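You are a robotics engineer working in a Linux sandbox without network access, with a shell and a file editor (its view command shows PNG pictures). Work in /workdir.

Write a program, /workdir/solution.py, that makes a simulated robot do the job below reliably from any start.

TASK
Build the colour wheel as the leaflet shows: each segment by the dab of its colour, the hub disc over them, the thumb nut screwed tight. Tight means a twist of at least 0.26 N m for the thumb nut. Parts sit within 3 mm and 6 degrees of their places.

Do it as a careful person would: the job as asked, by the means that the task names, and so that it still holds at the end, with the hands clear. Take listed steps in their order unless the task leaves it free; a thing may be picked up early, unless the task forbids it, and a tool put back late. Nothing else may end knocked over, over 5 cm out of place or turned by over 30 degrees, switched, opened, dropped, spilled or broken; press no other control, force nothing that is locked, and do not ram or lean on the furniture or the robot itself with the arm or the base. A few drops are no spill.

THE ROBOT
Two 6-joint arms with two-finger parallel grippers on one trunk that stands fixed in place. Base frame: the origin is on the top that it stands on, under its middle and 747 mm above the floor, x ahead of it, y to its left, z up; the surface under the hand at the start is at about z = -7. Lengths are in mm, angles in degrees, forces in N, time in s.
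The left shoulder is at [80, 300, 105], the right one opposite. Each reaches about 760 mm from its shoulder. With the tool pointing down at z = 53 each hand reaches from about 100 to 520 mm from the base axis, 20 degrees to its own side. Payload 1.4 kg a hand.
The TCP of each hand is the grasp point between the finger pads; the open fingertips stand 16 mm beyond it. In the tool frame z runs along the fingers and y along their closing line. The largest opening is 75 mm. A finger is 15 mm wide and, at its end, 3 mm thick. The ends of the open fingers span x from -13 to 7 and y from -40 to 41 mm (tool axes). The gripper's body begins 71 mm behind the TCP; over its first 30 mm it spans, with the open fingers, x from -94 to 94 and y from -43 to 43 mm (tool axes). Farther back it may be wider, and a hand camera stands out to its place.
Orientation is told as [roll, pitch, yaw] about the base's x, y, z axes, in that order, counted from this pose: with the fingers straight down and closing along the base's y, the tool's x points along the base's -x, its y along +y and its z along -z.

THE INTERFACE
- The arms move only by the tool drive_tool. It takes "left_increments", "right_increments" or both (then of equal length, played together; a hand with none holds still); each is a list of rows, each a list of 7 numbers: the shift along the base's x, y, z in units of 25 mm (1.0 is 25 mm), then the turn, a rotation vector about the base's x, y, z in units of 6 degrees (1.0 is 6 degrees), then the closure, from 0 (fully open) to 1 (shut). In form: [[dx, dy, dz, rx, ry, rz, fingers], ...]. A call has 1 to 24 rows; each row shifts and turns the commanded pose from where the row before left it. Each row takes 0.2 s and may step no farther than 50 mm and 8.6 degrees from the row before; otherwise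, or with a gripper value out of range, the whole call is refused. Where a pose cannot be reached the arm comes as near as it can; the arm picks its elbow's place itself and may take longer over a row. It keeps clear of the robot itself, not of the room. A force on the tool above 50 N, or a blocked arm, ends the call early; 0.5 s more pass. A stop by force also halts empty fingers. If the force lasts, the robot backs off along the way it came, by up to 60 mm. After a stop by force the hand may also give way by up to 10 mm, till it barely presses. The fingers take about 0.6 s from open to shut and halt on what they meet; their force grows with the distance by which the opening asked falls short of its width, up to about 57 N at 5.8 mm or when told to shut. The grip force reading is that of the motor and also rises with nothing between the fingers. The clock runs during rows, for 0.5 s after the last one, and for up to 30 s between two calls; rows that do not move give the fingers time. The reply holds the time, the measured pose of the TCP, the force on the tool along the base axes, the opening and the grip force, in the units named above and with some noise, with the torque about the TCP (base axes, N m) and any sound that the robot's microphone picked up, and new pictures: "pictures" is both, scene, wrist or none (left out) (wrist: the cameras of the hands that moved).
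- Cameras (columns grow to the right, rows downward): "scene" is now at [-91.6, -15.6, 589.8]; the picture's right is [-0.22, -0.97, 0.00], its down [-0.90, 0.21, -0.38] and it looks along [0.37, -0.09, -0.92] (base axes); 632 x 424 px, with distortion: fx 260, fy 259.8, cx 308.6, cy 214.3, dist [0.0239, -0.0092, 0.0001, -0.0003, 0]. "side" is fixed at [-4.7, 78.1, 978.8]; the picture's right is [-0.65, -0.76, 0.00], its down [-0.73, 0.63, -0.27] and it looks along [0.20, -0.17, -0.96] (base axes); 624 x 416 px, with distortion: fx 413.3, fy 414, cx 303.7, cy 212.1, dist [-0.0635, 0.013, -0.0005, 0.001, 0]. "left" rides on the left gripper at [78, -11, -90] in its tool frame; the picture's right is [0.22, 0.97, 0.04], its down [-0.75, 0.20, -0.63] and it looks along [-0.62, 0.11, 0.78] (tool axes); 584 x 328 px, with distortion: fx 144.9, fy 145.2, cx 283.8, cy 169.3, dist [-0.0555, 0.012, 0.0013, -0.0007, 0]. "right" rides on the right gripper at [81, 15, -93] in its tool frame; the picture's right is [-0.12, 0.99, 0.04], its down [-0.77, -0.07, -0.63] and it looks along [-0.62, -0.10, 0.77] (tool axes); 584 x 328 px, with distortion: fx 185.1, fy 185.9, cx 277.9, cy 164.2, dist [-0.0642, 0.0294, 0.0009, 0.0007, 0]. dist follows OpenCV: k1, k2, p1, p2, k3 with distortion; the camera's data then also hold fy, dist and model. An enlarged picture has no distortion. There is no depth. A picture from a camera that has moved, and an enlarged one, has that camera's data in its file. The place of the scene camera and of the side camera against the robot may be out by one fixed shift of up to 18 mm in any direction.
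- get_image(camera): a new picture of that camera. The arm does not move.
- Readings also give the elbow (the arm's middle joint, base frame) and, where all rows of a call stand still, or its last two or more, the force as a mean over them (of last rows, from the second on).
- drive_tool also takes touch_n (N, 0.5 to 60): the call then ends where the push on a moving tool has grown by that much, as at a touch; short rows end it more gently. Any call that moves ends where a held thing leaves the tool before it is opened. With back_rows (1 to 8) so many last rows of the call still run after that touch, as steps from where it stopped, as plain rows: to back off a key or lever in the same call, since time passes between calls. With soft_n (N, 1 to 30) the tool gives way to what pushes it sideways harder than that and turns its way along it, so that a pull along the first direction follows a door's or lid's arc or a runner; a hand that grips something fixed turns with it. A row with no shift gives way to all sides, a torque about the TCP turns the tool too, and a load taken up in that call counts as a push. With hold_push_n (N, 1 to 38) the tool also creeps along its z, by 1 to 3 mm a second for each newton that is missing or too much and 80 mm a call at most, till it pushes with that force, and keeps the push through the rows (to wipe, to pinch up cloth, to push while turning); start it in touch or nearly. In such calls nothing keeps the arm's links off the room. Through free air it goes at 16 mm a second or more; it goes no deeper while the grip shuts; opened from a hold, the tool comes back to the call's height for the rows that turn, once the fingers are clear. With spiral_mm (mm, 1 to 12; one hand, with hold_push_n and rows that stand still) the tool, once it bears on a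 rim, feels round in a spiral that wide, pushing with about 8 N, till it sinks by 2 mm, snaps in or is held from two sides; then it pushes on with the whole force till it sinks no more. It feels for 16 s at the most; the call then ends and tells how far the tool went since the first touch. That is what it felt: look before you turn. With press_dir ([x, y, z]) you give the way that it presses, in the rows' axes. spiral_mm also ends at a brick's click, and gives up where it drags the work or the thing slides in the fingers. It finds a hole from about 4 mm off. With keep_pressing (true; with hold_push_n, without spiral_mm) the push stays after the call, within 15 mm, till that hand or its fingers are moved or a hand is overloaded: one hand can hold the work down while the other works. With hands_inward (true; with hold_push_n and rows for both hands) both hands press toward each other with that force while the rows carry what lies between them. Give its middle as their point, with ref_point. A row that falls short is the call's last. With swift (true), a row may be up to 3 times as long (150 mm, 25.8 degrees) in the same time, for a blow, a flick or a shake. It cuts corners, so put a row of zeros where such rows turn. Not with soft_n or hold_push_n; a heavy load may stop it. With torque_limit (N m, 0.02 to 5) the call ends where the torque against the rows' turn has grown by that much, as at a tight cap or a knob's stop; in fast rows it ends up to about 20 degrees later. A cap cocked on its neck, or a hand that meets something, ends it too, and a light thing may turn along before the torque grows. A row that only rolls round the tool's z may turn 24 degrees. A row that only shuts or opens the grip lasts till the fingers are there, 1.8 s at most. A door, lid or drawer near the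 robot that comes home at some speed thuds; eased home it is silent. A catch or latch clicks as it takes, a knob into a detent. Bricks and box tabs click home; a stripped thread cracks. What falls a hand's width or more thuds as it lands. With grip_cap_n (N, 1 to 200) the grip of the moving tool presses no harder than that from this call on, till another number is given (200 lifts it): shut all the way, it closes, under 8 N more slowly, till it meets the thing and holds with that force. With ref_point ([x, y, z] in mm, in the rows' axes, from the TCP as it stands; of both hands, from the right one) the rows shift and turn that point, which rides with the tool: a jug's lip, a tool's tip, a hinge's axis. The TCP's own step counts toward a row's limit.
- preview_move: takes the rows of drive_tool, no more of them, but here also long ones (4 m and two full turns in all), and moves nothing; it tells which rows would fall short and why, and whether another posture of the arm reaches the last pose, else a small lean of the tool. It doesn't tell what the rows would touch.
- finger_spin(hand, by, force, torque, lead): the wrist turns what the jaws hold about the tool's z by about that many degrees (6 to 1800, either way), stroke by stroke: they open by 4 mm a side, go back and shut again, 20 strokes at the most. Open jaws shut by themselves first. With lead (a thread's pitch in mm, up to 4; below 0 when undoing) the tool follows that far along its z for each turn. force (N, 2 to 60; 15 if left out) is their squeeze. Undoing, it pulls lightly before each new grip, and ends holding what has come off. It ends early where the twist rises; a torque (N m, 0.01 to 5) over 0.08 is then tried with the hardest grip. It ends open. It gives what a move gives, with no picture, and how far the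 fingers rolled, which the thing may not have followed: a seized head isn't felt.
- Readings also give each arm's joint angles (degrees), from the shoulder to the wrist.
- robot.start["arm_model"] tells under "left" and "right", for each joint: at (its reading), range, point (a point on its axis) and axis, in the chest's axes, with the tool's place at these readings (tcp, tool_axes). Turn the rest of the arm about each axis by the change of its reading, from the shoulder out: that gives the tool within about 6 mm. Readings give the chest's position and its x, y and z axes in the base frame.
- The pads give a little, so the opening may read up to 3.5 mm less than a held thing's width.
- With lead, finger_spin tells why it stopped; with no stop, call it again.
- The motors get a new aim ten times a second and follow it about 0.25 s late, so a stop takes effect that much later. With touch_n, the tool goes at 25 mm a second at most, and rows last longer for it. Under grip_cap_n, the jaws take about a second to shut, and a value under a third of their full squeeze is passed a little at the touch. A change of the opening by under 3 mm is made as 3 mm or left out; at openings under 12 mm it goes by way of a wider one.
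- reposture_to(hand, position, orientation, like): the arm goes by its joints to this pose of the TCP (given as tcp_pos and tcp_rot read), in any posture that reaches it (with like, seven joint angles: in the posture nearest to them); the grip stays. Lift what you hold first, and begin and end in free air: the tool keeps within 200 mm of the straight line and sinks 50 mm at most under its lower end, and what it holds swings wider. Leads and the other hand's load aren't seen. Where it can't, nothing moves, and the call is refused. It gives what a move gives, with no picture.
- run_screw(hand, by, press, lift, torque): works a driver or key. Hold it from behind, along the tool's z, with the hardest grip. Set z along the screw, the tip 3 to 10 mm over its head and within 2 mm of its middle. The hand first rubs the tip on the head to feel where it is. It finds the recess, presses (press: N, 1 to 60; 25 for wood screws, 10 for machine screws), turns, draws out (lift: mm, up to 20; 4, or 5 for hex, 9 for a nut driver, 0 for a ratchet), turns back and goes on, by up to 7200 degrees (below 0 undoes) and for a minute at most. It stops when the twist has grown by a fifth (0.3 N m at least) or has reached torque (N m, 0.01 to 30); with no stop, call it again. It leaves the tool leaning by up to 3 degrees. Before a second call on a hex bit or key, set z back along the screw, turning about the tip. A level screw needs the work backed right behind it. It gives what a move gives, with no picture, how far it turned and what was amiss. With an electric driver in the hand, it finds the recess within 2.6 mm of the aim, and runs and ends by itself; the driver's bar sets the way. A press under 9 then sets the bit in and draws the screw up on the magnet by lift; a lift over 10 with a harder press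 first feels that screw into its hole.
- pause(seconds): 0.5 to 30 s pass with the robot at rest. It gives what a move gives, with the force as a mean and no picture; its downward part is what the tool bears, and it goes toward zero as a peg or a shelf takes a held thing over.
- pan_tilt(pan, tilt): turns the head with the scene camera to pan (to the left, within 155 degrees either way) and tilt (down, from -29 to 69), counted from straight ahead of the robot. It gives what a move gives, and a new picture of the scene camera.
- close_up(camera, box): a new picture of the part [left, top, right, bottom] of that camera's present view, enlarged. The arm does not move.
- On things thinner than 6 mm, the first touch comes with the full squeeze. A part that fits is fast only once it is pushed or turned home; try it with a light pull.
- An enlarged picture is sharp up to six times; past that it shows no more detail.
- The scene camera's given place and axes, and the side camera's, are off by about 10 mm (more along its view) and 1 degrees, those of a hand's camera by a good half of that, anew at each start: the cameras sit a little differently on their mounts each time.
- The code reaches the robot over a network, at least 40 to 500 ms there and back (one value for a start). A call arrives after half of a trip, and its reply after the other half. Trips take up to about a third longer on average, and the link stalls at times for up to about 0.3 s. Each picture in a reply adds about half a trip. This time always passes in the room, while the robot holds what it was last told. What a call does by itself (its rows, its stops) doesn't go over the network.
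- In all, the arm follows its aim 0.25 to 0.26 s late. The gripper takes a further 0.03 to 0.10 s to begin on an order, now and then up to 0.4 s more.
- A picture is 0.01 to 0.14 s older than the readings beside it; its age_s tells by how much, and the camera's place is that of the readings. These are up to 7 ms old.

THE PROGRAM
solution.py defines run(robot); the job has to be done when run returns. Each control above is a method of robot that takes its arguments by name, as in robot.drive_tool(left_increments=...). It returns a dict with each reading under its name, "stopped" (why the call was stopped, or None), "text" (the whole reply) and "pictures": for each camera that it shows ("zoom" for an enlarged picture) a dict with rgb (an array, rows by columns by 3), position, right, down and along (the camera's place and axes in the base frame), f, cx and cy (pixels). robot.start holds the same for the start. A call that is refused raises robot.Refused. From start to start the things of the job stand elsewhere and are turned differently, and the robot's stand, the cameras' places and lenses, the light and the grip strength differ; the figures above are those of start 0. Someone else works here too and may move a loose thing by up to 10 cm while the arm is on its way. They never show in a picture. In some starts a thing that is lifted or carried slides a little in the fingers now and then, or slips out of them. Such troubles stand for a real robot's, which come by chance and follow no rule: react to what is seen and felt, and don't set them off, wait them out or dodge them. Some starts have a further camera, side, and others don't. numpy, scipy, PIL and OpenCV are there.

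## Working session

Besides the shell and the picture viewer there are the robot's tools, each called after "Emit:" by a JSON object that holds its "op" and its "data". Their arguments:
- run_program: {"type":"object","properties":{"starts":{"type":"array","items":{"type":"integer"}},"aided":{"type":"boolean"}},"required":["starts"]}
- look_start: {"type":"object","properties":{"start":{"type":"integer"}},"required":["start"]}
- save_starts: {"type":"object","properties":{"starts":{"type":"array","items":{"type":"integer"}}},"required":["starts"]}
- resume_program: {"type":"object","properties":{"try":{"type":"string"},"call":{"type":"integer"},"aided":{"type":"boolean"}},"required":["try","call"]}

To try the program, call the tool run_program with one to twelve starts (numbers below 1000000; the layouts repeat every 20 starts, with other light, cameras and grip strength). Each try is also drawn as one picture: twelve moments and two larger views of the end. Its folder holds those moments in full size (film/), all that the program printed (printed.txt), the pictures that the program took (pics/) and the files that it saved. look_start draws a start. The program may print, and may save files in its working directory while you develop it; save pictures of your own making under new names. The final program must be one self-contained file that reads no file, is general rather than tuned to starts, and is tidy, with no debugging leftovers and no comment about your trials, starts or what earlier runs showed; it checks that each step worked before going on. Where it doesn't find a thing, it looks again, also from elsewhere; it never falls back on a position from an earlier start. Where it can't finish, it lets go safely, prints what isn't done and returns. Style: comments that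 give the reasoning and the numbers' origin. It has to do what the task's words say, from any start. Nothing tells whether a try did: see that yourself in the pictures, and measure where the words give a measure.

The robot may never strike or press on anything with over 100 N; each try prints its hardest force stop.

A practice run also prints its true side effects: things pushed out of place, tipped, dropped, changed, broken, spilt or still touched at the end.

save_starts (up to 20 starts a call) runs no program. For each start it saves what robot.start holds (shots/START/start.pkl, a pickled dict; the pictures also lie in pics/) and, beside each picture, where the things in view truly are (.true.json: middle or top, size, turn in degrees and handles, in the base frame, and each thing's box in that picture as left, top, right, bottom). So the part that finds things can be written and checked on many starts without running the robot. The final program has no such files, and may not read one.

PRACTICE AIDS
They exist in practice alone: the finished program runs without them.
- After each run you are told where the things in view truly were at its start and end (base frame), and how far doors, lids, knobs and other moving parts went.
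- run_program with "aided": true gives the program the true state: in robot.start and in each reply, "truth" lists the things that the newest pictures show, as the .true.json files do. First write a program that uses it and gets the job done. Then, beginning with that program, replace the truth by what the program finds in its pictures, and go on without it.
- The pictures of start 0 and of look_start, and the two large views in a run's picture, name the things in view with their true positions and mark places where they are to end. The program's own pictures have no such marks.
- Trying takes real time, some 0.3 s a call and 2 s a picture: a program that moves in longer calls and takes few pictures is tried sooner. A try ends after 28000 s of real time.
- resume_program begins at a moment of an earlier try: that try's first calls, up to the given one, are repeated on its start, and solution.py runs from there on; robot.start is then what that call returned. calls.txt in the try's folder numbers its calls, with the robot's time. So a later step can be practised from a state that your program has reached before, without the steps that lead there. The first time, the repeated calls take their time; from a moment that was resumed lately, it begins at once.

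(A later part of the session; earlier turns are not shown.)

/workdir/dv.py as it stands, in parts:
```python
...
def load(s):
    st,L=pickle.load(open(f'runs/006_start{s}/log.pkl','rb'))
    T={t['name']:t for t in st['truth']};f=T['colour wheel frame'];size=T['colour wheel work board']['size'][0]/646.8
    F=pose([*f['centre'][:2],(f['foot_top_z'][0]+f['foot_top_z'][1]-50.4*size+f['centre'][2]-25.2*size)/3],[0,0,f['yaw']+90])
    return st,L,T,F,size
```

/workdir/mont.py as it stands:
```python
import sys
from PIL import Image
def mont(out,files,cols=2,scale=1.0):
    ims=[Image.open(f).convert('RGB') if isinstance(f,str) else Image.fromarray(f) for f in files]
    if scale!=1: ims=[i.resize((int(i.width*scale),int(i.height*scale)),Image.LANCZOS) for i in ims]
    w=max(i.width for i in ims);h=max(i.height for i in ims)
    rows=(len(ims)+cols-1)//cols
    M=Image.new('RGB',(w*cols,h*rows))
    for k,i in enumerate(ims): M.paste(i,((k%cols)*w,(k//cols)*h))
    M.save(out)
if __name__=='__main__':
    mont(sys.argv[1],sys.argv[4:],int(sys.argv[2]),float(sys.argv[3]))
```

```bash
cd /workdir; sed -n '/fit_part disc/,$p' runs/008_start0/trace.txt | cut -c1-150 | head -110
```

```text
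[31] fit_part disc
[31] survey disc
[32]   part Disc 1.00 [111.9 258.1   6.7][  0.2  -0.1 -68.3] from start [ 0.1  0.1 -0.1] [  0.2  -0.1 -64.2]
[33]   part Disc 0.11 [-80.5  37.4   6.9][-0.1  0.   4.7] from start [10.3 -2.   0.2] [-0.1  0.   8.8]
[33]   part Disc 0.13 [-87.2  33.8  30. ][ -2.2   4.1 -96.6] from start [ 9.8 -6.2 10.2] [ -2.3   4.  -92.5]
[33] pick disc left
[34]    move l 2 [-1.7 -2.2  2.9] [-0.7 -0.3  0.6] F [ 0.4 -0.5 -0.1] T [-4  5  1] op 75.2 0.0 q46 [65. -1.] 
[35]   part Disc 0.97 [107.9 263.    7.6][ -0.3  -0.6 159.8] from start [ 2.1 -0.1  0.8] [ -0.3  -0.6 163.8]
[36]    move l 2 [-0.1 -1.  -0. ] [-0.1 -0.1  0. ] F [ 0.5  0.4 -0.1] T [-2  0 -1] op 75.2 0.0 q46 [53. -2.] 
[37]   part Disc 0.98 [106.9 263.8   8.1][  1.2   0.4 -68.2] from start [-1.1  0.7  0.5] [0.4 0.7 0. ]
[38]    move l 1 [-0.9  1.  -0.8] [ 0.5  0.5 -0.3] F [-0.8  0.7  0.1] T [1 0 1] op 75.2 0.0 q46 [52. -2.] 
[39]    move l 1 [ 0.5 -0.  -0.4] [-0.1 -0.  -0.2] F [ 0.8 -0.1  0.4] T [0 2 1] op 75.2 0.1 q46 [52. -2.] 
[40]    move l 0 F [-1.3 -0.2  0.2] T [-5  0 -1] op 50.8 21.3 q46 [52. -1.] 
[41]    move l 2 [ 0.4  0.7 -2.7] [0.3 0.2 0.2] F [ 0.6  0.  -0.2] T [1 0 2] op 50.8 21.0 q46 [63. -2.] 
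[41] place_disc left
[41] line_up disc left
[42]    move l 1 [ 0.6 -0.9  3.2] [-1.  -0.1 -0.1] F [-0.9  1.3  0. ] T [ 0 -3  0] op 50.8 21.0 q46 [75. -2.] 
[43]   part Disc 0.93 [ 1.  -1.  65.8][  -1.2   -0.7 -114. ] from start [0.2 0.1 0.5] [-0.5 -0.2  0. ]
[43]   frame 1.00 [-0.9  1.3 -0.9][ 0.2  0.2 -0.1]
[44]    move l 1 [-0.9  0.8 -0.4] [ 0.5  0.5 -0. ] F [ 1.  -0.9  0.7] T [ 0  4 -2] op 50.8 22.1 q46 [74. -2.] 
[45]   part Disc 0.64 [-2.1  3.7 57.3][  -0.5   -1.4 -114.1] from start [-0.7  1.1  3.3] [ 1.7 -1.3 -0. ]
[45]   frame 1.00 [-0.9  0.9 -0.5][ 0.1  0.1 -0.1]
[46]    move l 1 [-0.1 -0.5  0.7] [-0.2 -0.4 -0.1] F [-1.7  5.  -3.1] T [-5  4  1] op 50.8 21.9 q46 [75. -2.] 
[47]    move l 1 [ 0.6 -0.6 -0.4] [ 0.1  0.  -0.1] F [-0.7  1.1 -1.7] T [-3  0  3] op 50.8 21.3 q46 [76. -2.] 
[48]    move l 1 [ 0.5 -0.5  0.3] [-0.1 -0.2 -0.1] F [-0.5  1.5 -0.6] T [-2 -4  0] op 50.8 21.2 q46 [76. -2.] 
[49]    move l 1 [1.  0.4 0.4] [-0.   0.1  0.1] F [-1.8  4.5 -1.2] T [-3 -4  2] op 50.8 21.1 q46 [76. -2.] 
[50]    move l 1 [-0.5 -1.4  0.5] [-0.3 -0.2 -0.1] F [ 1.3 -3.   2. ] T [ 3  2 -3] op 50.8 21.5 q46 [76. -2.] 
[51]    move l 1 [-0.1  0.6 -0.4] [ 0.3  0.  -0.1] F [ 2.6 -2.9  0.8] T [5 3 0] op 50.8 21.5 q46 [76. -2.] 
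[52]    move l 1 [-0.4  1.7 -1.2] [0.4 0.2 0.4] F [ 2.1 -4.3  1.1] T [ 7 -5 -6] op 50.8 21.6 q46 [74. -1.] 
[53]    move l 1 [-1.2  1.7  1. ] [0.4 0.1 0.2] F [ 1.  -1.1  2. ] T [-1 -5  2] op 50.8 21.8 q46 [72. -1.] 
[53] release disc left
[54]    move l 0 F [ 0.6 -0.1 -0.3] T [ 1  4 -5] op 66.8 0.1 q46 [72. -1.] 
[55]    move l 1 [ 1.1  0.1 -1. ] [-0.3 -0.   0. ] F [-1.9  4.6 -2.8] T [-4 -8  2] op 66.8 0.0 q46 [82. -1.] 
[55] park left
[56]    move l 2 [-0.5 -0.6 -2.8] [-0.   0.2 -0.5] F [1.  0.9 0.8] T [-2  0 -7] op 66.8 0.2 q46 [ 81. -11.] 
[56] offset_from_seat disc
[57]   part Disc 0.72 [-0.9  0.6 30. ][ 0.3 -0.5 -0. ] from start [-1.   0.5  0.6] [ 0.3 -0.5 -0. ]
[57] offset_from_seat -> 1.4288129724068
[57] fit_part nut
[57] survey nut
[58]   part Nut 0.37 [ 62.4 211.8  -0. ][  0.    0.1 -36.6] from start [ 0.9 -3.6 -0. ] [  0.    0.1 -32.5]
[58]   part Nut 0.28 [ 50.9 202.7  19.3][ -0.5  -0.2 -43.9] from start [ 3.3 -7.  -0.5] [ -0.5  -0.2 -39.8]
[59]   part Nut 0.96 [ 119.1 -233.6    0. ][0.4 0.  9.3] from start [ 3.4 -4.2  0. ] [ 0.4  0.  13.4]
[59] pick nut right
[60]    move r 2 [-0.3  0.6  2.2] [ 0.6 -0.3  0.3] F [0.4 0.2 2.2] T [1 2 1] op 48.0 0.2 q46 [72. -1.] 
[61]   part Nut 1.00 [ 119.7 -233.8   -1.5][  -0.5    0.8 -178.7] from start [-1.1 -2.  -1.5] [  -0.5    0.8 -174.6]
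[62]    move r 2 [-0.3  0.   1.2] [ 0.2  0.  -0. ] F [-0.4 -1.1  0.2] T [ 1  3 -2] op 48.0 0.2 q46 [61. -0.] 
[63]   part Nut 1.00 [ 120.2 -234.1   -0.8][1.1 0.9 9.3] from start [ 0.6 -0.3  0.7] [ 0.6  0.5 -0. ]
[64]    move r 1 [ 0.2 -1.2 -0.2] [-0.4 -0.  -0.1] F [-3.4  0.6  0.2] T [5 5 1] op 48.0 0.1 q46 [60. -0.] 
[65]    move r 1 [-1.1  0.8 -1.3] [-0.3  0.4  0. ] F [-2.3  0.8 -0.2] T [ 3  3 -1] op 48.0 0.1 q46 [60. -0.] 
[66]    move r 1 [ 1.  -0.2 -0.4] [ 0.  -0.2 -0. ] F [ 0.  -0.5  0.7] T [-2  0 -1] op 48.0 0.0 q46 [60. -1.] 
[67]    move r 1 [ 0.3 -0.1 -0.5] [-0.2 -0.1 -0. ] F [0.2 0.1 0.5] T [-4  2  0] op 48.0 0.0 q46 [60. -1.] 
[68]    move r 0 F [-0.9 -0.1  0.2] T [-3 -1  4] op 27.2 21.3 q46 [60. -1.] 
[69]    move r 2 [ 1.2 -0.6 -5.3] [0.4 0.3 0.2] F [-0.2 -0.2 -1.6] T [ 2 -5 -1] op 27.2 21.3 q46 [72. -1.] 
[69] screw_nut right
[69] line_up nut right
[70]    move r 1 [-1.1 -1.3  3.9] [ 0.4 -0.2 -0.7] F [-0.7 -0.8  0.1] T [-5  8 -1] op 27.2 21.4 q46 [ 71. -54.] 
[71]   part Nut 1.00 [-0.2 -1.7 65.6][ -2.6   0.5 119.3] from start [ 0.7 -0.  -0.3] [-0.3  2.4 -0. ]
[71]   frame 1.00 [0.  0.4 0.3][ 0.  -0.1  0.2]
[72]    move r 1 [0.6 1.2 2.7] [-0.1 -0.2  0.2] F [0.1 0.4 0.6] T [-5 -3 -4] op 27.2 21.1 q46 [ 69. -56.] 
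[73]   part Nut 1.00 [ 1.   0.8 58.5][ -1.4   0.1 120.3] from start [ 0.2 -0.3  0.5] [-0.3  0.8 -0. ]
[73]   frame 1.00 [ 0.8 -0.4  0. ][ 0.1  0.  -0.2]
[74]    move r 1 [-0.1 -0.4 -1.4] [-0.3  0.2  0.4] F [-0.2 -0.3 -1.6] T [1 2 0] op 27.2 21.2 q46 [ 68. -56.] 
[75] TRUTH [('thumb nut', [238.0, -54.0, 76.0], -132.0, 4, [66.0, 87.0]), ('colour wheel frame', [238.0, -54.0, 38.0], -86.0, 0, [13.0, 63.0])]
[76]    move r 1 [ 0.1 -0.7 -1.6] [-0.2  0.1  0.1] F [0.4 0.6 0.2] T [0 1 1] op 27.2 21.8 q46 [ 66. -56.] 
[77] TRUTH [('thumb nut', [238.0, -55.0, 70.0], -132.0, 4, [59.0, 81.0]), ('colour wheel frame', [238.0, -54.0, 38.0], -86.0, 0, [13.0, 63.0])]
[78]    move r 1 [-0.   0.1 -0.2] [ 0.  -0.   0.3] F [-0.3 -0.1  3. ] T [ 2  0 -1] op 27.2 21.3 q46 [ 66. -56.] 
[79] TRUTH [('thumb nut', [238.0, -54.0, 68.0], -133.0, 5, [57.0, 80.0]), ('colour wheel frame', [238.0, -54.0, 38.0], -86.0, 0, [13.0, 63.0])]
[80]    move r 1 [0.1 0.1 2.7] [ 0.  -0.   0.2] F [0.7 0.9 3.5] T [-6  1  1] op 27.2 21.4 q46 [ 66. -56.] 
[81] TRUTH [('thumb nut', [238.0, -54.0, 68.0], -133.0, 5, [57.0, 80.0]), ('colour wheel frame', [238.0, -54.0, 38.0], -86.0, 0, [13.0, 63.0])]
[81] stroke 0 dz -5.346542351184922
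[82]    move r 5 [ 0.3 -0.8  1.8] [ 0.1 -0.3  1. ] F [1.1 0.5 5. ] T [-16   7   7] op 27.2 21.1 q46 [63. 52.] 
[83]    move r 0 F [ 1.  -0.3  1.3] T [-6 -4  1] op 38.0 0.1 q46 [63. 53.] 
[84] TRUTH [('thumb nut', [238.0, -55.0, 67.0], 109.0, 0, [58.0, 77.0]), ('colour wheel frame', [238.0, -55.0, 38.0], -86.0, 0, [13.0, 63.0])]
[85]    move r 5 [ 1.9  1.8 -4. ] [-0.2 -0.4 -1. ] F [1.2 0.8 0.5] T [ 0  2 -2] op 38.0 0.0 q46 [ 65. -55.] 
[86]    move r 1 [ 0.1 -0.7 -0.4] [-0.2  0.   0. ] F [-0.1  0.6 -0.6] T [ 1 -2 -1] op 38.0 0.0 q46 [ 66. -56.] 
[87]    move r 1 [-0.  -0.  -0.1] [0.3 0.1 0.1] F [0.4 1.2 0.4] T [-3  0 -2] op 38.0 0.1 q46 [ 66. -56.] 
[88]    move r 0 F [0.6 0.9 0.6] T [-2  4  1] op 27.2 21.7 q46 [ 66. -56.] 
[88] stroke 1 dz -4.0497611231402715
[89]    move r 5 [-1.  -0.9 -0.1] [-0.1  0.   0.9] F [0.1 0.5 0.9] T [-8 11  3] op 27.2 21.8 q46 [64. 53.] 
[90]    move r 0 F [0.5 1.3 0.1] T [ 1 -2  6] op 38.4 0.0 q46 [64. 53.] 
[91] TRUTH [('thumb nut', [238.0, -55.0, 67.0], -11.0, 0, [57.0, 77.0]), ('colour wheel frame', [238.0, -55.0, 38.0], -86.0, 0, [13.0, 63.0])]
[92]    move r 5 [1.4 0.7 0. ] [ 0.  -0.1 -0.7] F [1.  0.8 0.4] T [-2 -3 -1] op 38.4 0.0 q46 [ 66. -56.] 
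[93]    move r 1 [ 0.2  0.8 -0.1] [0.  0.2 0.2] F [1.1 0.1 0.5] T [ 0 -3  0] op 38.4 0.1 q46 [ 66. -56.] 
[94]    move r 0 F [0.1 0.  0.4] T [ 4  0 -2] op 27.2 22.0 q46 [ 66. -56.] 
[94] stroke 2 dz -4.05722394314612
[95]    move r 5 [-2.1  0.  -0.4] [-0.2  0.   1.1] F [1.5 1.  1.2] T [24  7  1] op 27.2 21.1 q46 [64. 53.] 
[96]    move r 0 F [1.1 1.  0.4] T [-1 -2  2] op 38.4 0.1 q46 [64. 53.] 
[97] TRUTH [('thumb nut', [238.0, -54.0, 66.0], -129.0, 0, [57.0, 76.0]), ('colour wheel frame', [238.0, -54.0, 38.0], -86.0, 0, [13.0, 63.0])]
[98]    move r 5 [ 0.5 -0.7  0.3] [-0.1 -0.2 -0.9] F [-0.3  0.5 -0.5] T [ 6 -1 -5] op 38.4 0.1 q46 [ 66. -55.] 
[99]    move r 0 F [-1.1 -2.3  0.6] T [ 3  1 -1] op 27.2 22.5 q46 [ 66. -56.] 
[99] stroke 3 dz -4.073532966895343
[100]    move r 5 [-1.2 -0.5  0.2] [0.2 0.1 0.9] F [1.9 1.2 1.2] T [-2 -2  4] op 27.2 22.3 q46 [64. 53.] 
[101]    move r 0 F [ 0.4 -0.1 -0.2] T [-2 -4  3] op 38.0 0.1 q46 [65. 53.] 
[102] TRUTH [('thumb nut', [238.0, -54.0, 66.0], 112.0, 0, [56.0, 76.0]), ('colour wheel frame', [238.0, -54.0, 38.0], -86.0, 0, [13.0, 63.0])]
[103]    move r 5 [1.9 1.2 0.1] [ 0.1  0.  -0.7] F [1.1 1.8 0.4] T [ 1 -1 -2] op 38.0 0.0 q46 [ 66. -56.] 
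[104]    move r 1 [ 0.6 -1.  -0. ] [-0.  -0.  -0.4] F [1.9 2.5 0.8] T [ 0  5 -5] op 38.0 0.2 q46 [ 66. -56.] 
[105]    move r 1 [-1.3  0.3  0.1] [-0.1  0.2  0.3] F [ 1.2  0.7 -0.9] T [-3  0 -3] op 38.0 0.1 q46 [ 66. -56.] 
[106]    move r 0 F [-0.1 -0.2 -0.4] T [2 4 2] op 27.6 22.1 q46 [ 66. -56.] 
[106] stroke 4 dz -4.661211060760422
[107]    move r 5 [-1.2 -1.8 -0.1] [-0.5  0.1  1. ] F [-0.5  0.2 -0.4] T [6 2 8] op 27.6 22.1 q46 [64. 52.] 
[108]    move r 0 F [0.3 0.2 0. ] T [1 0 1] op 38.4 0.1 q46 [64. 53.] 
[109] TRUTH [('thumb nut', [238.0, -54.0, 66.0], -7.0, 0, [56.0, 75.0]), ('colour wheel frame', [238.0, -54.0, 38.0], -86.0, 0, [13.0, 63.0])]
[110]    move r 5 [1.3 2.4 1. ] [-0.2  0.2 -0.7] F [1.1 1.  0.3] T [ 1  0 -1] op 38.4 0.0 q46 [ 66. -55.] 
[111]    move r 1 [-1.6 -1.3 -0.3] [-0.3  0.2  0.2] F [1.2 0.7 0.7] T [-4  3 -2] op 38.4 0.2 q46 [ 66. -56.] 
[112]    move r 1 [ 0.2 -1.1  0.2] [-0.3  0.3 -0.2] F [-0.3 -0.3  1. ] T [ 0  1 -4] op 38.4 0.1 q46 [ 66. -56.] 
[113]    move r 0 F [0.4 1.7 0.3] T [-4  2 -6] op 27.2 21.4 q46 [ 66. -56.] 
[113] stroke 5 dz -4.742703394481737
[114]    move r 5 [-1.5 -0.6  0.1] [-1.1  0.1  0.8] F [-0.6 -0.3  1.8] T [-14   3   6] op 27.2 21.7 q46 [65. 53.] 
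[115]    move r 0 F [ 1.2  0.5 -0.1] T [ 1 -1  1] op 38.4 0.0 q46 [65. 53.] 
```

```bash
cd /workdir && grep -A1 stroke runs/008_start0/trace.txt | grep move | cut -c1-150 | tail -18; grep TRUTH runs/008_start0/trace.txt | cut -c1-80 | tail -5; tail -14 runs/008_start0/trace.txt | cut -c1-250; tail -3 runs/008_start0/calls.txt; ls -la --time-style=full-iso runs/008_start0 | head -20; cd runs/008_start0/pics; python3 ../../../mont.py /tmp/a.png 3 .8 075_zoom.png 081_zoom.png 084_zoom.png 073_zoom.png 045_zoom.png $(ls *zoom.png | tail -2 | head -1)
```

```text
[82]    move r 5 [ 0.3 -0.8  1.8] [ 0.1 -0.3  1. ] F [1.1 0.5 5. ] T [-16   7   7] op 27.2 21.1 q46 [63. 52.] 
[89]    move r 5 [-1.  -0.9 -0.1] [-0.1  0.   0.9] F [0.1 0.5 0.9] T [-8 11  3] op 27.2 21.8 q46 [64. 53.] 
[95]    move r 5 [-2.1  0.  -0.4] [-0.2  0.   1.1] F [1.5 1.  1.2] T [24  7  1] op 27.2 21.1 q46 [64. 53.] 
[100]    move r 5 [-1.2 -0.5  0.2] [0.2 0.1 0.9] F [1.9 1.2 1.2] T [-2 -2  4] op 27.2 22.3 q46 [64. 53.] 
[107]    move r 5 [-1.2 -1.8 -0.1] [-0.5  0.1  1. ] F [-0.5  0.2 -0.4] T [6 2 8] op 27.6 22.1 q46 [64. 52.] 
[114]    move r 5 [-1.5 -0.6  0.1] [-1.1  0.1  0.8] F [-0.6 -0.3  1.8] T [-14   3   6] op 27.2 21.7 q46 [65. 53.] 
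[120]    move r 5 [-0.7 -0.4 -0.3] [-0.3  0.2  1.3] F [ 1.   0.5 -0.3] T [-1  2  4] op 27.2 22.6 q46 [64. 53.] 
[126]    move r 5 [-1.5  0.1 -0. ] [ 0.2 -0.2  1.5] F [0.6 0.6 1. ] T [-19   6   0] op 27.6 22.2 q46 [63. 52.] 
[131]    move r 5 [-1.2 -0.4  0.3] [-0.2 -0.1  1.3] F [-1.  -0.2  1.3] T [12 -9 -1] op 27.2 20.6 q46 [64. 53.] 
[136]    move r 5 [-1.1 -0.5  0.1] [-0.3  0.   0.9] F [-0.3  1.   0.8] T [-3  1  3] op 27.2 21.2 q46 [64. 53.] 
[143]    move r 5 [-2.3  0.1 -0.4] [0.2 0.3 1.1] F [1.9 1.7 1.1] T [-30  11   1] op 27.6 21.9 q46 [63. 52.] 
[149]    move r 5 [-2.8 -0.6 -0.7] [-0.4  0.4  0.6] F [-1.5 -0.4  1.2] T [-11   6   5] op 27.2 22.8 q46 [64. 53.] 
[155]    move r 5 [-1.5  0.4 -0.1] [-0.3  0.5  1. ] F [0.4 0.  1.3] T [16  0  0] op 27.2 21.6 q46 [64. 53.] 
[161]    move r 5 [-1.4  0.7 -0.1] [ 0.3 -0.   1. ] F [1.  1.8 1.8] T [-15   9  -1] op 27.2 21.0 q46 [63. 53.] 
[168]    move r 5 [-2.6  0.4 -0.4] [0.  0.2 0.5] F [-0.4 -0.7 -0.1] T [-25   0   8] op 27.2 21.7 q46 [63. 53.] 
[174]    move r 5 [-1.3  1.2 -0.3] [-0.1  0.1  0.7] F [-0.4 -0.4  0.9] T [10  4  0] op 27.6 21.8 q46 [63. 53.] 
[180]    move r 5 [-0.8  0.5 -0.2] [ 0.1 -0.1  0.7] F [0.8 0.3 0.1] T [-23   0  -2] op 27.2 21.0 q46 [63. 53.] 
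[163] TRUTH [('thumb nut', [238.0, -54.0, 62.0], 4.0, 0, [52.0, 72.0]), ('colour
[170] TRUTH [('thumb nut', [238.0, -53.0, 62.0], -115.0, 0, [52.0, 71.0]), ('col
[176] TRUTH [('thumb nut', [239.0, -53.0, 61.0], 125.0, 0, [52.0, 71.0]), ('colo
[182] TRUTH [('thumb nut', [239.0, -53.0, 61.0], 7.0, 0, [51.0, 71.0]), ('colour
[188] TRUTH [('thumb nut', [238.0, -54.0, 61.0], -22.0, 0, [51.0, 71.0]), ('colo
[185]    move r 1 [-0.7 -0.3  0.4] [-0.2 -0.1  0. ] F [0.4 1.  0.4] T [-4 -2 -2] op 38.4 0.0 q46 [ 65. -56.] 
[186]    move r 0 F [2.4 3.8 0.7] T [-25  32  -6] op 27.2 22.5 q46 [ 64. -56.] 
[186] stroke 17 dz -9.638734628862693
[187] NOTE drive_tool ['stopped in row 7 (right hand): the torque grew by the amount asked; the commanded pose is now the measured one']
[187]    move r 5 [ 0.1 -0.8 -0.2] [-0.2 -0.8 83.9] F [-1.3  0.9  0.6] T [  1 -25   0] op 27.2 22.8 q46 [ 63. -22.] stopped in row 7 (right hand): the torque grew by the amount asked; the commanded pose is now the measured one
[188] TRUTH [('thumb nut', [238.0, -54.0, 61.0], -22.0, 0, [51.0, 71.0]), ('colour wheel frame', [238.0, -54.0, 38.0], -87.0, 0, [13.0, 63.0])]
[188] release nut right
[189]    move r 0 F [-0.1  0.6  1.4] T [-2  2 -3] op 42.0 0.1 q46 [ 63. -23.] 
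[190]    move r 1 [-0.4 -0.7 -3.1] [-0.4  0.2  0.2] F [-2.8 -2.3 -2.6] T [ 6 -1  1] op 42.0 0.1 q46 [ 73. -23.] 
[190] park right
[191]    move r 2 [ 0.4 -0.9  3. ] [-0.7 -1.3 -0.4] F [-0.8  1.1 -2.1] T [-3 -5 -6] op 42.0 0.0 q46 [ 85. -18.] 
[191] offset_from_seat nut
[192]   part Nut 0.94 [-0.   0.1 37.4][-0.6 -3.4 -0. ] from start [-0.8  0.2 -0.5] [-0.6 -3.4 -0. ]
[192] offset_from_seat -> 1.4178558121840195
190 352.0 s drive_tool
191 355.1 s drive_tool
192 355.3 s close_up
total 41876
drwxr-xr-x  4 agent agent     4096 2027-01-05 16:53:25.601443455 +0000 .
drwxr-xr-x 18 agent agent     4096 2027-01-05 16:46:39.477426325 +0000 ..
-rw-r--r--  1 agent agent     4132 1970-01-01 00:00:00.000000000 +0000 calls.txt
drwxr-xr-x  2 agent agent     4096 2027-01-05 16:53:25.581443454 +0000 film
-rw-r--r--  1 agent agent  1500589 1970-01-01 00:00:00.000000000 +0000 film.png
-rw-r--r--  1 agent agent 39646442 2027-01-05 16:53:16.021443051 +0000 log.pkl
-rw-r--r--  1 agent agent  1616875 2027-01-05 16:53:16.027613259 +0000 ov.pkl
drwxr-xr-x  2 agent agent     4096 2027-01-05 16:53:15.946923471 +0000 pics
-rw-r--r--  1 agent agent       44 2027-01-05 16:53:16.001443050 +0000 printed.txt
-rw-r--r--  1 agent agent    52328 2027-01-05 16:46:39.485893210 +0000 solution.py
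-rw-r--r--  1 agent agent    21387 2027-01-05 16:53:16.001443050 +0000 trace.txtTraceback (most recent call last):
  File "/workdir/runs/008_start0/pics/../../../mont.py", line 12, in <module>
    mont(sys.argv[1],sys.argv[4:],int(sys.argv[2]),float(sys.argv[3]))
    ~~~~^^^^^^^^^^^^^^^^^^^^^^^^^^^^^^^^^^^^^^^^^^^^^^^^^^^^^^^^^^^^^^
  File "/workdir/runs/008_start0/pics/../../../mont.py", line 4, in mont
    ims=[Image.open(f).convert('RGB') if isinstance(f,str) else Image.fromarray(f) for f in files]
         ~~~~~~~~~~^^^
    fp = builtins.open(filename, "rb")
FileNotFoundError: [Errno 2] No such file or directory: '075_zoom.png'
```

View /tmp/a.png

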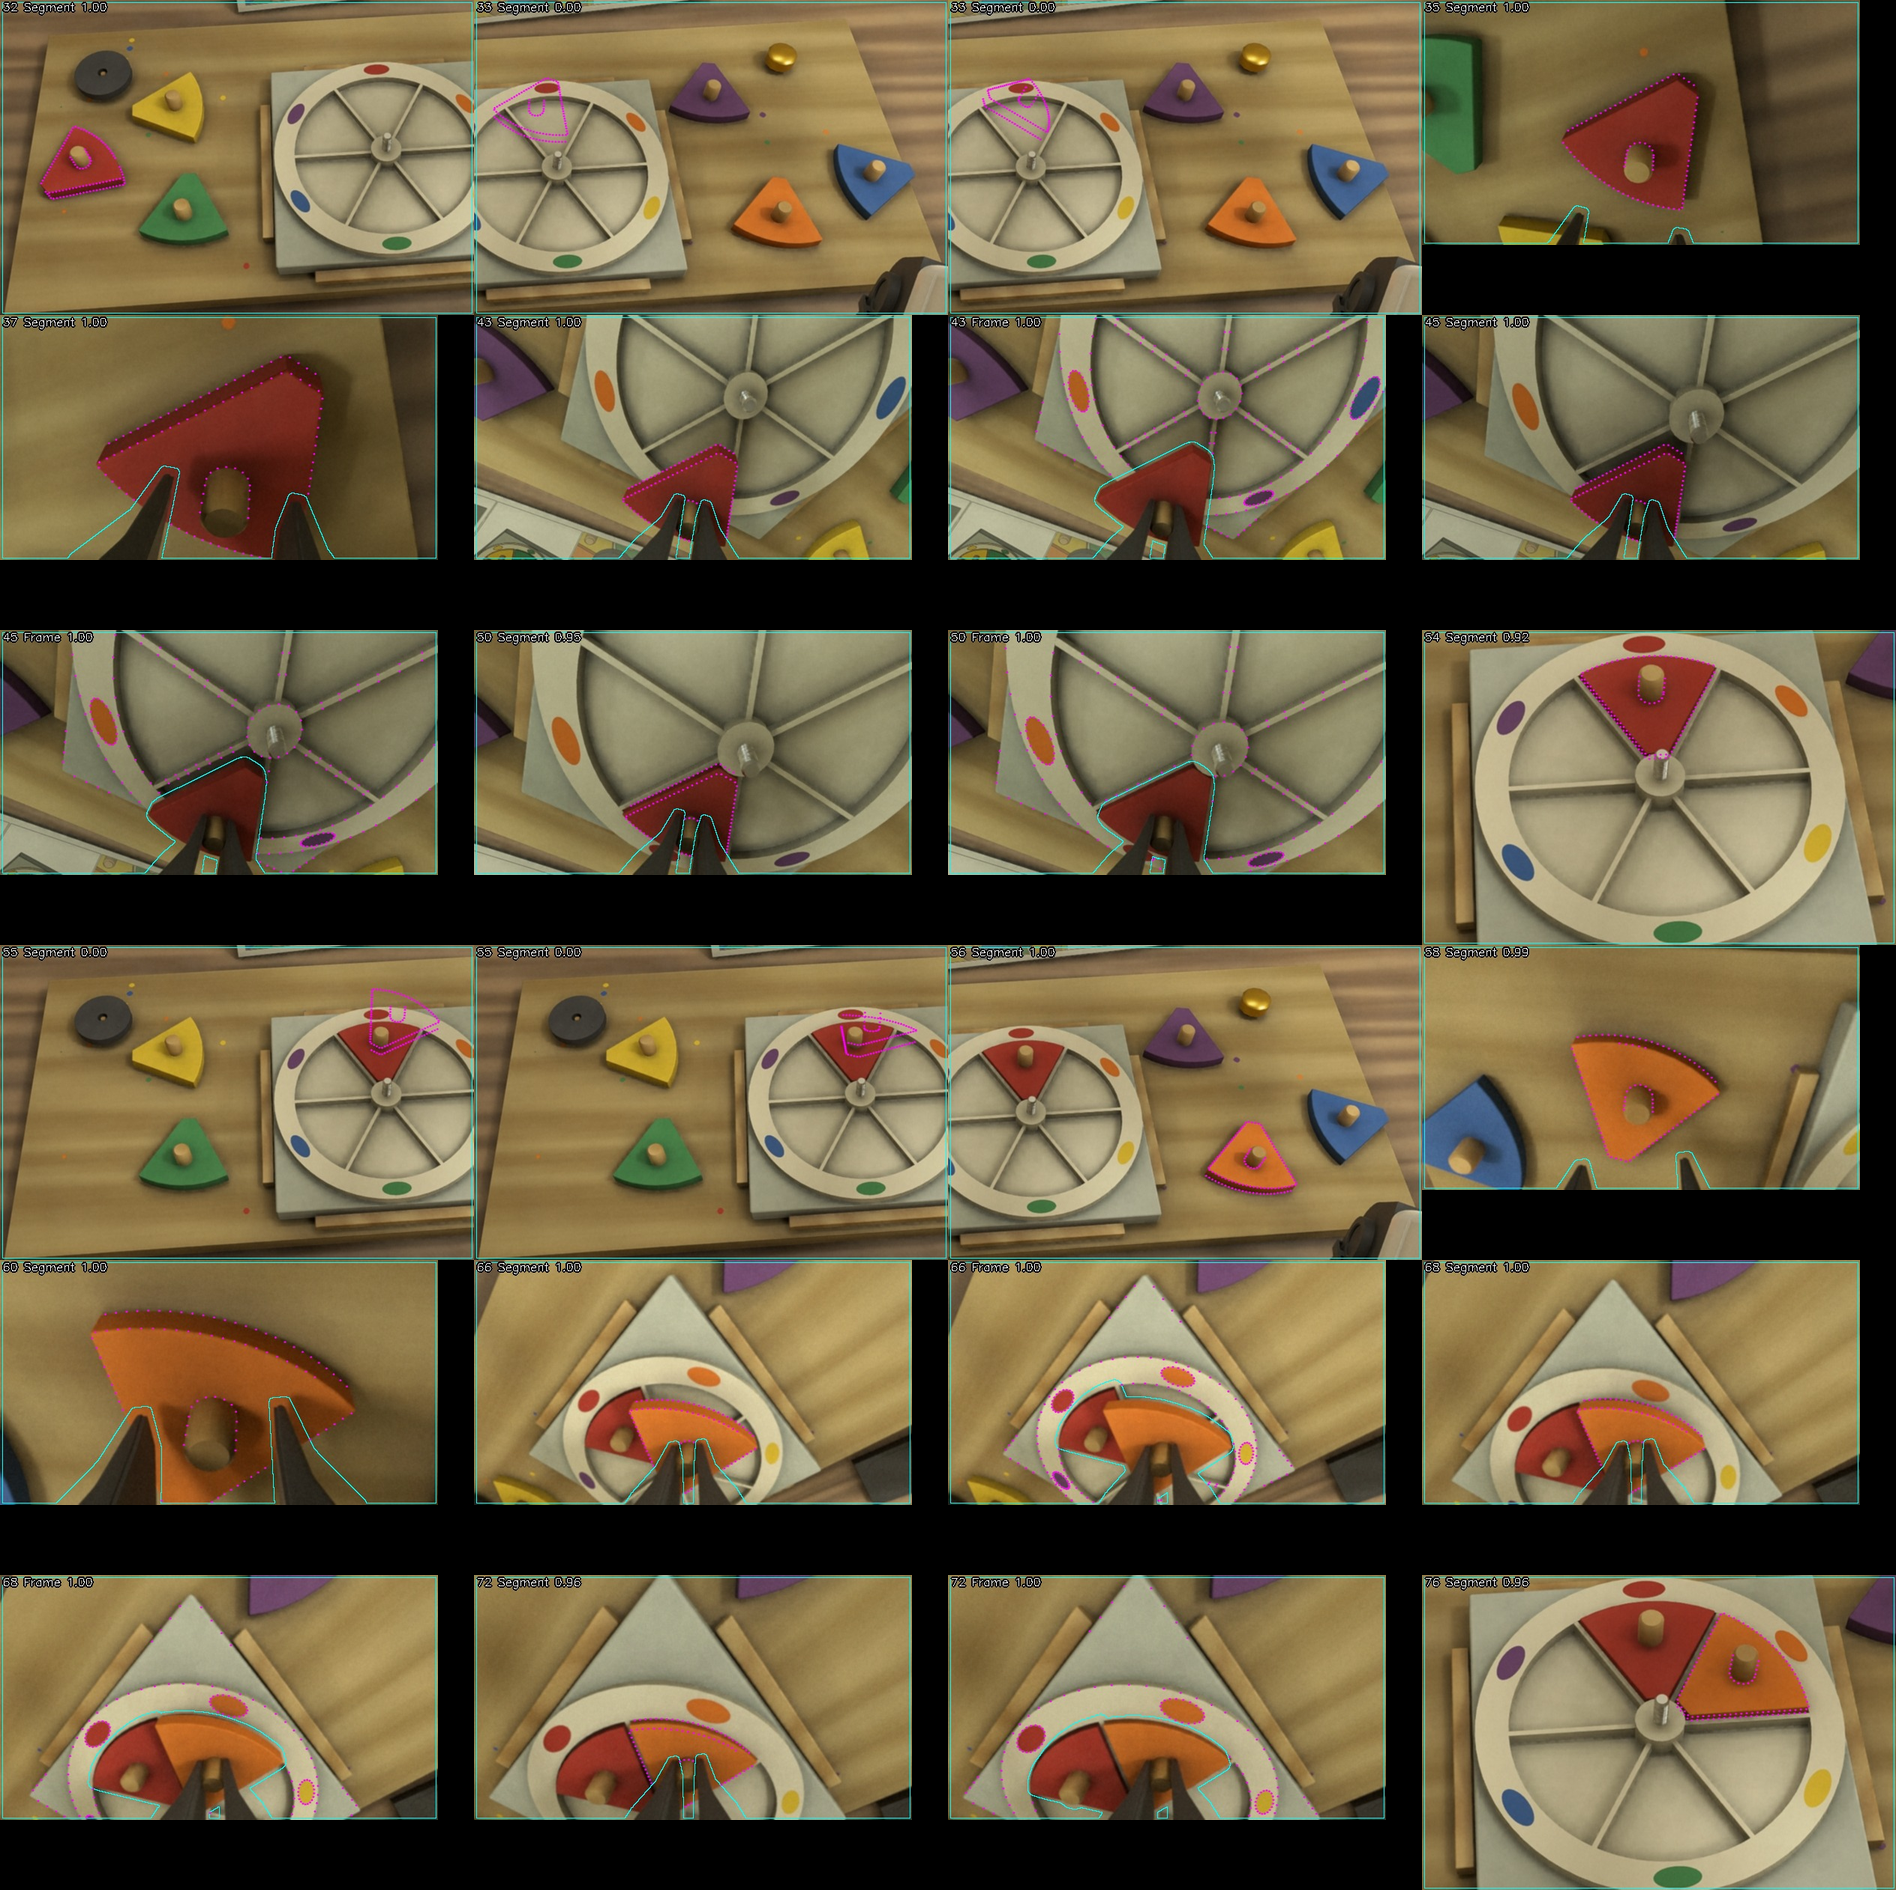

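```bash
cd /workdir && rm -f /tmp/a.png; cat > raw.py <<'EOF'
import pickle,sys,os
from mont import mont
a=sys.argv
if os.path.exists('/tmp/a.png'):os.remove('/tmp/a.png')
st,L=pickle.load(open(f'runs/{a[1]}/log.pkl','rb'))
mont('/tmp/a.png',[list(L[int(n)-1][2]['pictures'].values())[0]['rgb'] for n in a[4:]],int(a[2]),float(a[3]))
EOF
python3 raw.py 008_start0 3 .7 75 81 84 73 45 188
cat > solution.py <<'EOF'
import os, numpy as np
def run(robot):
    print(os.getcwd(), os.path.exists('/workdir/runs/008_start0/log.pkl'))
    def nut():
        r=robot.close_up(camera='scene',box=[280,150,380,230])
        return [(t['yaw'],t['centre']) for t in r.get('truth',[]) if t['name'] in('thumb nut','colour wheel frame')]
    for i in range(40):
        r=robot.drive_tool(right_increments=[[0,0,0,0,0,-(1.3 if i<2 else .4),1]]+[[0]*6+[1]]*2,grip_cap_n=200)
        odd=[l for l in r['text'].split('\n') if not l.startswith(('left', 'right', 'clock', 'chest', 'head'))]
        print(i,r['right_tcp_rot'][2],r['right_wrist_torque'],r['right_force'],r['right_opening'],r['right_grip_force'],nut() if i%2 else '',odd or '')
EOF
```

```text
(no output)
```

Emit:
{"op": "resume_program", "data": {"try": "008_start0", "call": 186, "aided": true}}

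```text
start 0: the program ran to its end; ended at 402 s after 60 calls; force stops 0; side effects: wheel nut is still touched; picture: runs/009_start0/film.png
truly, at the start (base frame, mm): red segment middle [231.0, 219.0, 28.0], turned -137.0 degrees; orange segment middle [205.0, -246.0, 28.0], turned 78.0 degrees; yellow segment middle [295.0, 146.0, 28.0], turned -172.0 degrees; green segment middle [192.0, 118.0, 28.0], turned 90.0 degrees; blue segment middle [240.0, -341.0, 28.0], turned 9.0 degrees; purple segment middle [335.0, -204.0, 28.0], turned 84.0 degrees; hub disc middle [332.0, 210.0, 24.0], turned -104.0 degrees; thumb nut middle [373.0, -279.0, 23.0], turned 117.0 degrees; colour wheel leaflet middle [549.0, -89.0, 116.0], turned -82.0 degrees; colour wheel work board middle [267.0, -52.0, 10.0], turned -86.0 degrees; colour wheel frame middle [238.0, -54.0, 38.0], turned -86.0 degrees; round wax brush middle [37.0, -496.0, 72.0], turned 108.0 degrees
truly, at the end (base frame, mm): red segment middle [231.0, 219.0, 28.0], turned -137.0 degrees; orange segment middle [205.0, -246.0, 28.0], turned 78.0 degrees; yellow segment middle [295.0, 146.0, 28.0], turned -172.0 degrees; green segment middle [192.0, 118.0, 28.0], turned 90.0 degrees; blue segment middle [240.0, -341.0, 28.0], turned 9.0 degrees; purple segment middle [335.0, -204.0, 28.0], turned 84.0 degrees; hub disc middle [238.0, -53.0, 47.0], turned -150.0 degrees; thumb nut middle [238.0, -54.0, 61.0], turned -50.0 degrees; colour wheel frame middle [238.0, -54.0, 38.0], turned -87.0 degrees; colour wheel work board middle [267.0, -52.0, 10.0], turned -86.0 degrees; colour wheel leaflet middle [549.0, -89.0, 116.0], turned -82.0 degrees
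38.0, -54.0, 38.0])] 
12 78.0 [-0.02, 0.07, 0.45] [1.0, 0.4, 2.5] 27.2 57.0  
13 76.0 [-0.03, 0.18, 0.55] [-0.3, -1.0, 0.1] 27.2 57.4 [(-31.0, [238.0, -54.0, 61.0]), (-87.0, [238.0, -54.0, 38.0])] 
14 73.9 [-0.13, 0.01, 0.57] [1.8, 0.4, 2.6] 27.2 56.4  
15 71.9 [-0.12, -0.03, 0.63] [1.1, 1.4, 1.4] 27.2 57.4 [(-35.0, [238.0, -54.0, 61.0]), (-87.0, [238.0, -54.0, 38.0])] 
16 70.0 [0.01, 0.08, 0.72] [-0.3, -0.7, 1.0] 27.2 56.5  
17 68.1 [-0.01, -0.05, 0.79] [1.5, 0.3, -0.5] 27.2 56.3 [(-39.0, [238.0, -54.0, 61.0]), (-87.0, [238.0, -54.0, 38.0])] 
18 66.1 [-0.12, -0.25, 0.87] [-0.4, 0.0, 0.7] 27.2 56.1  
19 64.1 [-0.01, -0.03, 0.89] [-0.2, 0.4, -0.9] 27.2 56.6 [(-43.0, [238.0, -54.0, 61.0]), (-87.0, [238.0, -54.0, 38.0])] 
20 60.0 [-0.01, -0.09, 0.62] [1.0, 1.2, -0.2] 26.8 55.7  
21 57.2 [-0.09, -0.19, 0.68] [0.4, 0.8, 0.3] 26.8 55.1 [(-43.0, [238.0, -54.0, 61.0]), (-87.0, [238.0, -54.0, 38.0])] 
22 55.3 [-0.05, -0.07, 0.66] [0.8, -0.3, -0.4] 26.8 55.8  
23 53.4 [-0.06, -0.11, 0.74] [0.5, -1.3, -0.4] 27.2 55.9 [(-44.0, [238.0, -54.0, 61.0]), (-87.0, [238.0, -54.0, 38.0])] 
24 50.9 [0.13, -0.02, 0.79] [0.1, -0.2, -0.9] 27.2 57.5  
25 48.5 [0.31, -0.02, 0.76] [0.3, -1.2, -0.9] 27.2 57.1 [(-45.0, [238.0, -54.0, 61.0]), (-87.0, [238.0, -54.0, 38.0])] 
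26 45.7 [0.26, -0.01, 0.67] [-0.1, -0.9, -0.8] 27.2 56.9  
27 43.0 [-0.03, -0.28, 0.66] [-1.0, 1.2, 0.3] 27.2 57.4 [(-46.0, [238.0, -54.0, 61.0]), (-87.0, [238.0, -54.0, 38.0])] 
28 40.2 [0.19, -0.09, 0.61] [1.1, -0.3, 0.7] 27.2 56.9  
29 37.6 [0.29, -0.07, 0.54] [0.1, -0.2, 1.2] 27.2 57.1 [(-47.0, [238.0, -54.0, 61.0]), (-87.0, [238.0, -54.0, 38.0])] 
30 34.3 [0.25, -0.05, 0.44] [-0.9, -0.9, 0.4] 27.2 56.7  
31 31.7 [-0.24, -0.39, 0.48] [0.0, 1.6, 0.2] 27.2 56.1 [(-47.0, [238.0, -54.0, 61.0]), (-87.0, [238.0, -54.0, 38.0])] 
32 29.7 [-0.18, -0.28, 0.42] [-0.3, 0.7, -0.1] 26.8 55.9  
33 26.9 [0.14, -0.17, 0.43] [0.1, 0.6, 0.8] 26.8 55.0 [(-47.0, [238.0, -54.0, 61.0]), (-87.0, [238.0, -54.0, 38.0])] 
34 25.9 [-0.01, -0.28, 0.58] [0.1, 0.5, -0.3] 26.8 55.9  
35 23.7 [0.05, -0.16, 0.59] [-0.5, 0.5, 0.6] 27.2 56.3 [(-48.0, [238.0, -54.0, 61.0]), (-87.0, [238.0, -54.0, 38.0])] 
36 23.0 [0.05, -0.18, 0.84] [0.5, 0.2, -0.4] 27.2 56.4  
37 20.0 [-0.12, -0.2, 0.77] [0.4, 0.9, -0.8] 27.2 56.8 [(-49.0, [238.0, -54.0, 61.0]), (-87.0, [238.0, -54.0, 38.0])] 
38 19.1 [0.04, -0.17, 0.97] [0.2, 0.6, 0.4] 27.2 56.5  
39 17.4 [0.07, -0.14, 1.1] [0.8, 0.9, -0.2] 27.2 56.8 [(-50.0, [238.0, -54.0, 61.0]), (-87.0, [238.0, -54.0, 38.0])]
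```

View /tmp/a.png

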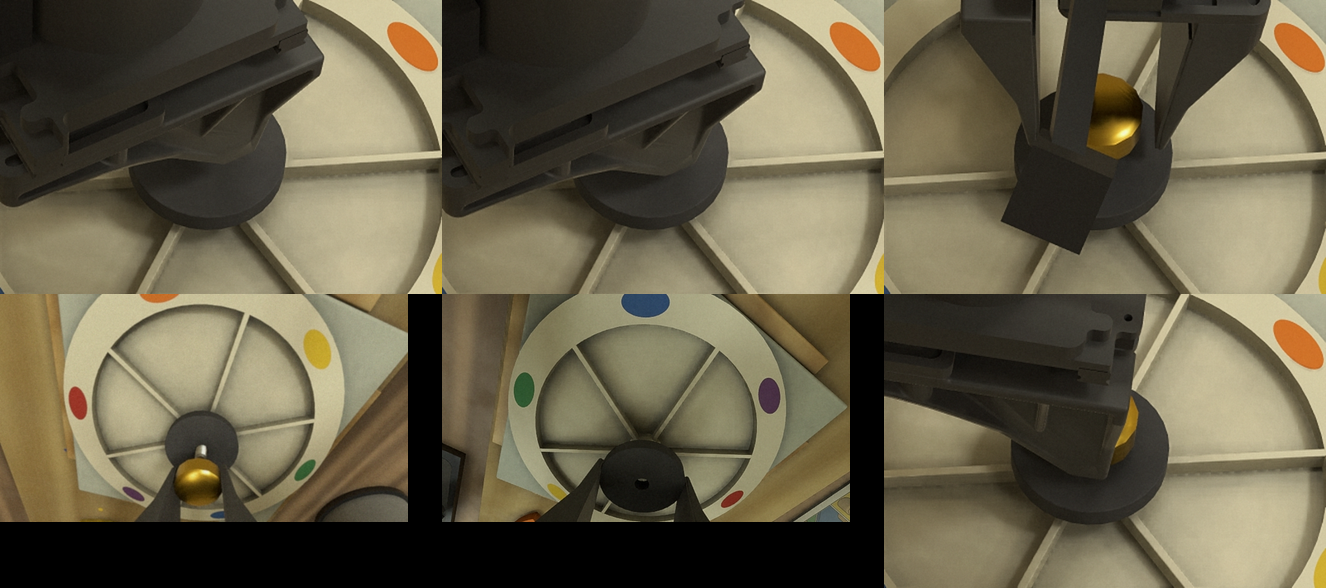

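```bash
cd /workdir; head -14 runs/009_start0/printed.txt | cut -c1-140; sed -n '125,400p' runs/007_start0/trace.txt | grep -E "fit_part|move . 4|release|->" -A0 | grep -v '^--' | cut -c1-140; python3 - <<'EOF'
import pickle
st,L=pickle.load(open('runs/008_start0/log.pkl','rb'))
print(L[186][2]['text'][:700])
EOF
```

```text
/workdir/runs/009_start0 True
0 108.8 [-0.26, 0.44, -0.02] [2.0, 1.0, 1.7] 27.2 57.1  
1 100.8 [-0.07, 0.0, 0.01] [0.0, -1.2, 0.3] 27.2 56.6 [(-7.0, [238.0, -53.0, 61.0]), (-87.0, [238.0, -53.0, 38.0])] 
2 98.4 [0.06, -0.24, 0.06] [-1.2, -0.8, -1.3] 27.2 57.1  
3 96.4 [-0.02, -0.04, 0.03] [-0.3, -0.2, 0.4] 27.2 56.8 [(-12.0, [238.0, -53.0, 61.0]), (-87.0, [238.0, -53.0, 38.0])] 
4 94.0 [-0.08, -0.05, 0.03] [-0.4, -1.0, -0.5] 27.2 57.3  
5 91.8 [0.01, -0.19, 0.14] [0.3, -1.1, 0.1] 27.2 57.0 [(-16.0, [238.0, -53.0, 61.0]), (-87.0, [238.0, -53.0, 38.0])] 
6 90.0 [0.04, -0.23, 0.2] [-1.8, -1.4, -0.3] 27.2 57.0  
7 87.9 [0.06, -0.16, 0.21] [-0.7, -1.9, -0.6] 27.2 57.4 [(-20.0, [238.0, -54.0, 61.0]), (-87.0, [238.0, -54.0, 38.0])] 
8 85.8 [-0.01, -0.08, 0.27] [0.8, -1.2, -0.7] 27.2 56.4  
9 83.9 [-0.02, -0.21, 0.28] [-1.3, -2.5, -0.1] 27.2 57.1 [(-24.0, [238.0, -54.0, 61.0]), (-87.0, [238.0, -54.0, 38.0])] 
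10 82.0 [-0.04, -0.13, 0.35] [-1.0, -1.9, 0.7] 27.2 57.0  
11 79.8 [-0.02, -0.11, 0.42] [-0.8, -1.2, 0.1] 27.2 57.2 [(-28.0, [238.0, -54.0, 61.0]), (-87.0, [238.0, -54.0, 38.0])] 
12 78.0 [-0.02, 0.07, 0.45] [1.0, 0.4, 2.5] 27.2 57.0  
[93]    move l 4 [-1.3  0.8  2.5] [-0.3  0.1 -0.3] F [1.  0.  0.8] T [ 1  2 -1] op 12.4 22.9 q46 [70. 70.] 
[94] release yellow left
[98] offset_from_seat -> 2.225180371058974
[98] fit_part green
[115]    move l 4 [-0.4 -0.3  3. ] [-0.3  0.6 -0.1] F [ 1.1 -3.9  3.7] T [  6  -5 -13] op 12.4 23.1 q46 [66. 16.] 
[124]    move l 4 [-1.  -0.2  3.5] [-0.2  0.8 -0.2] F [ 1.1 -1.   1.8] T [ 3 -6 -5] op 12.4 22.1 q46 [65. 15.] 
[132]    move l 4 [-0.2 -1.3  2.7] [ 0.   0.1 -0.3] F [ 0.2 -1.4  1.3] T [ 1 -5  1] op 12.4 22.0 q46 [67. 16.] 
[141]    move l 4 [-0.2 -0.7  2.6] [-0.5  0.3 -0.1] F [ 0.  -1.3 -0.1] T [ 3  8 -5] op 12.4 22.9 q46 [66. 16.] 
[143] release green left
[147] offset_from_seat -> 0.6960026869921231
[147] fit_part blue
[164]    move r 4 [-1.6  0.3  3.2] [0.7 0.4 0. ] F [ 0.1 -0.8  0.6] T [0 8 2] op 12.4 22.9 q46 [64. 44.] 
[165] release blue right
[169] offset_from_seat -> 2.44615183564957
[169] fit_part purple
[186]    move r 4 [ 1.8 -0.6  2.4] [ 0.6 -0.3 -0.4] F [2.  2.4 0.6] T [-1 -1  2] op 12.4 19.5 q46 [61. 94.] 
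[194]    move r 4 [-0.   2.1 10.4] [ 1.8 -0.4  0.1] F [-0.3 -1.7  5.3] T [ 4 -5  3] op 12.4 22.8 q46 [64. 95.] 
[203]    move r 4 [-0.4  0.4  3.1] [0.7 0.1 0.1] F [-1.3 -0.8  0.3] T [3 0 0] op 12.4 22.6 q46 [64. 95.] 
[211]    move r 4 [ 0.6  2.8 10.9] [ 1.8 -0.1  0.1] F [0.9 0.8 3.9] T [-5 -7 -2] op 12.4 23.0 q46 [65. 95.] 
[213] release purple right
[217] offset_from_seat -> 3.2216702415090084
clock: 348.8
left_tcp_pos: [228.4, 327.6, 220.9]
left_tcp_rot: [-0.6, -24.4, 0.5]
left_force: [-0.5, -0.1, 0.0]
left_wrist_torque: [-0.01, -0.01, 0.01]
left_opening: 66.8
left_grip_force: 0.2
left_joint angles: [-11.8, -28.9, 0.0, 103.7, 81.4, 84.8, -10.3]
left_elbow: [-45.1, 278.1, 336.0]
right_tcp_pos: [238.9, -55.1, 73.4]
right_tcp_rot: [-0.4, -2.6, 79.2]
right_force: [-1.3, 0.9, 0.6]
right_wrist_torque: [0.01, -0.25, 0.0]
right_opening: 27.2
right_grip_force: 22.8
right_joint angles: [56.7, 14.2, 0.0, 100.0, 63.3, 89.4, -22.5]
right_elbow: [106.0, -229.0, 361.0]
right joints allow a turn about the tool's z of: [150.0, -90.0]
chest position: [-0.0, -0.0, 105.1]
chest axes: [[1.0, 0.0, 0.0
```

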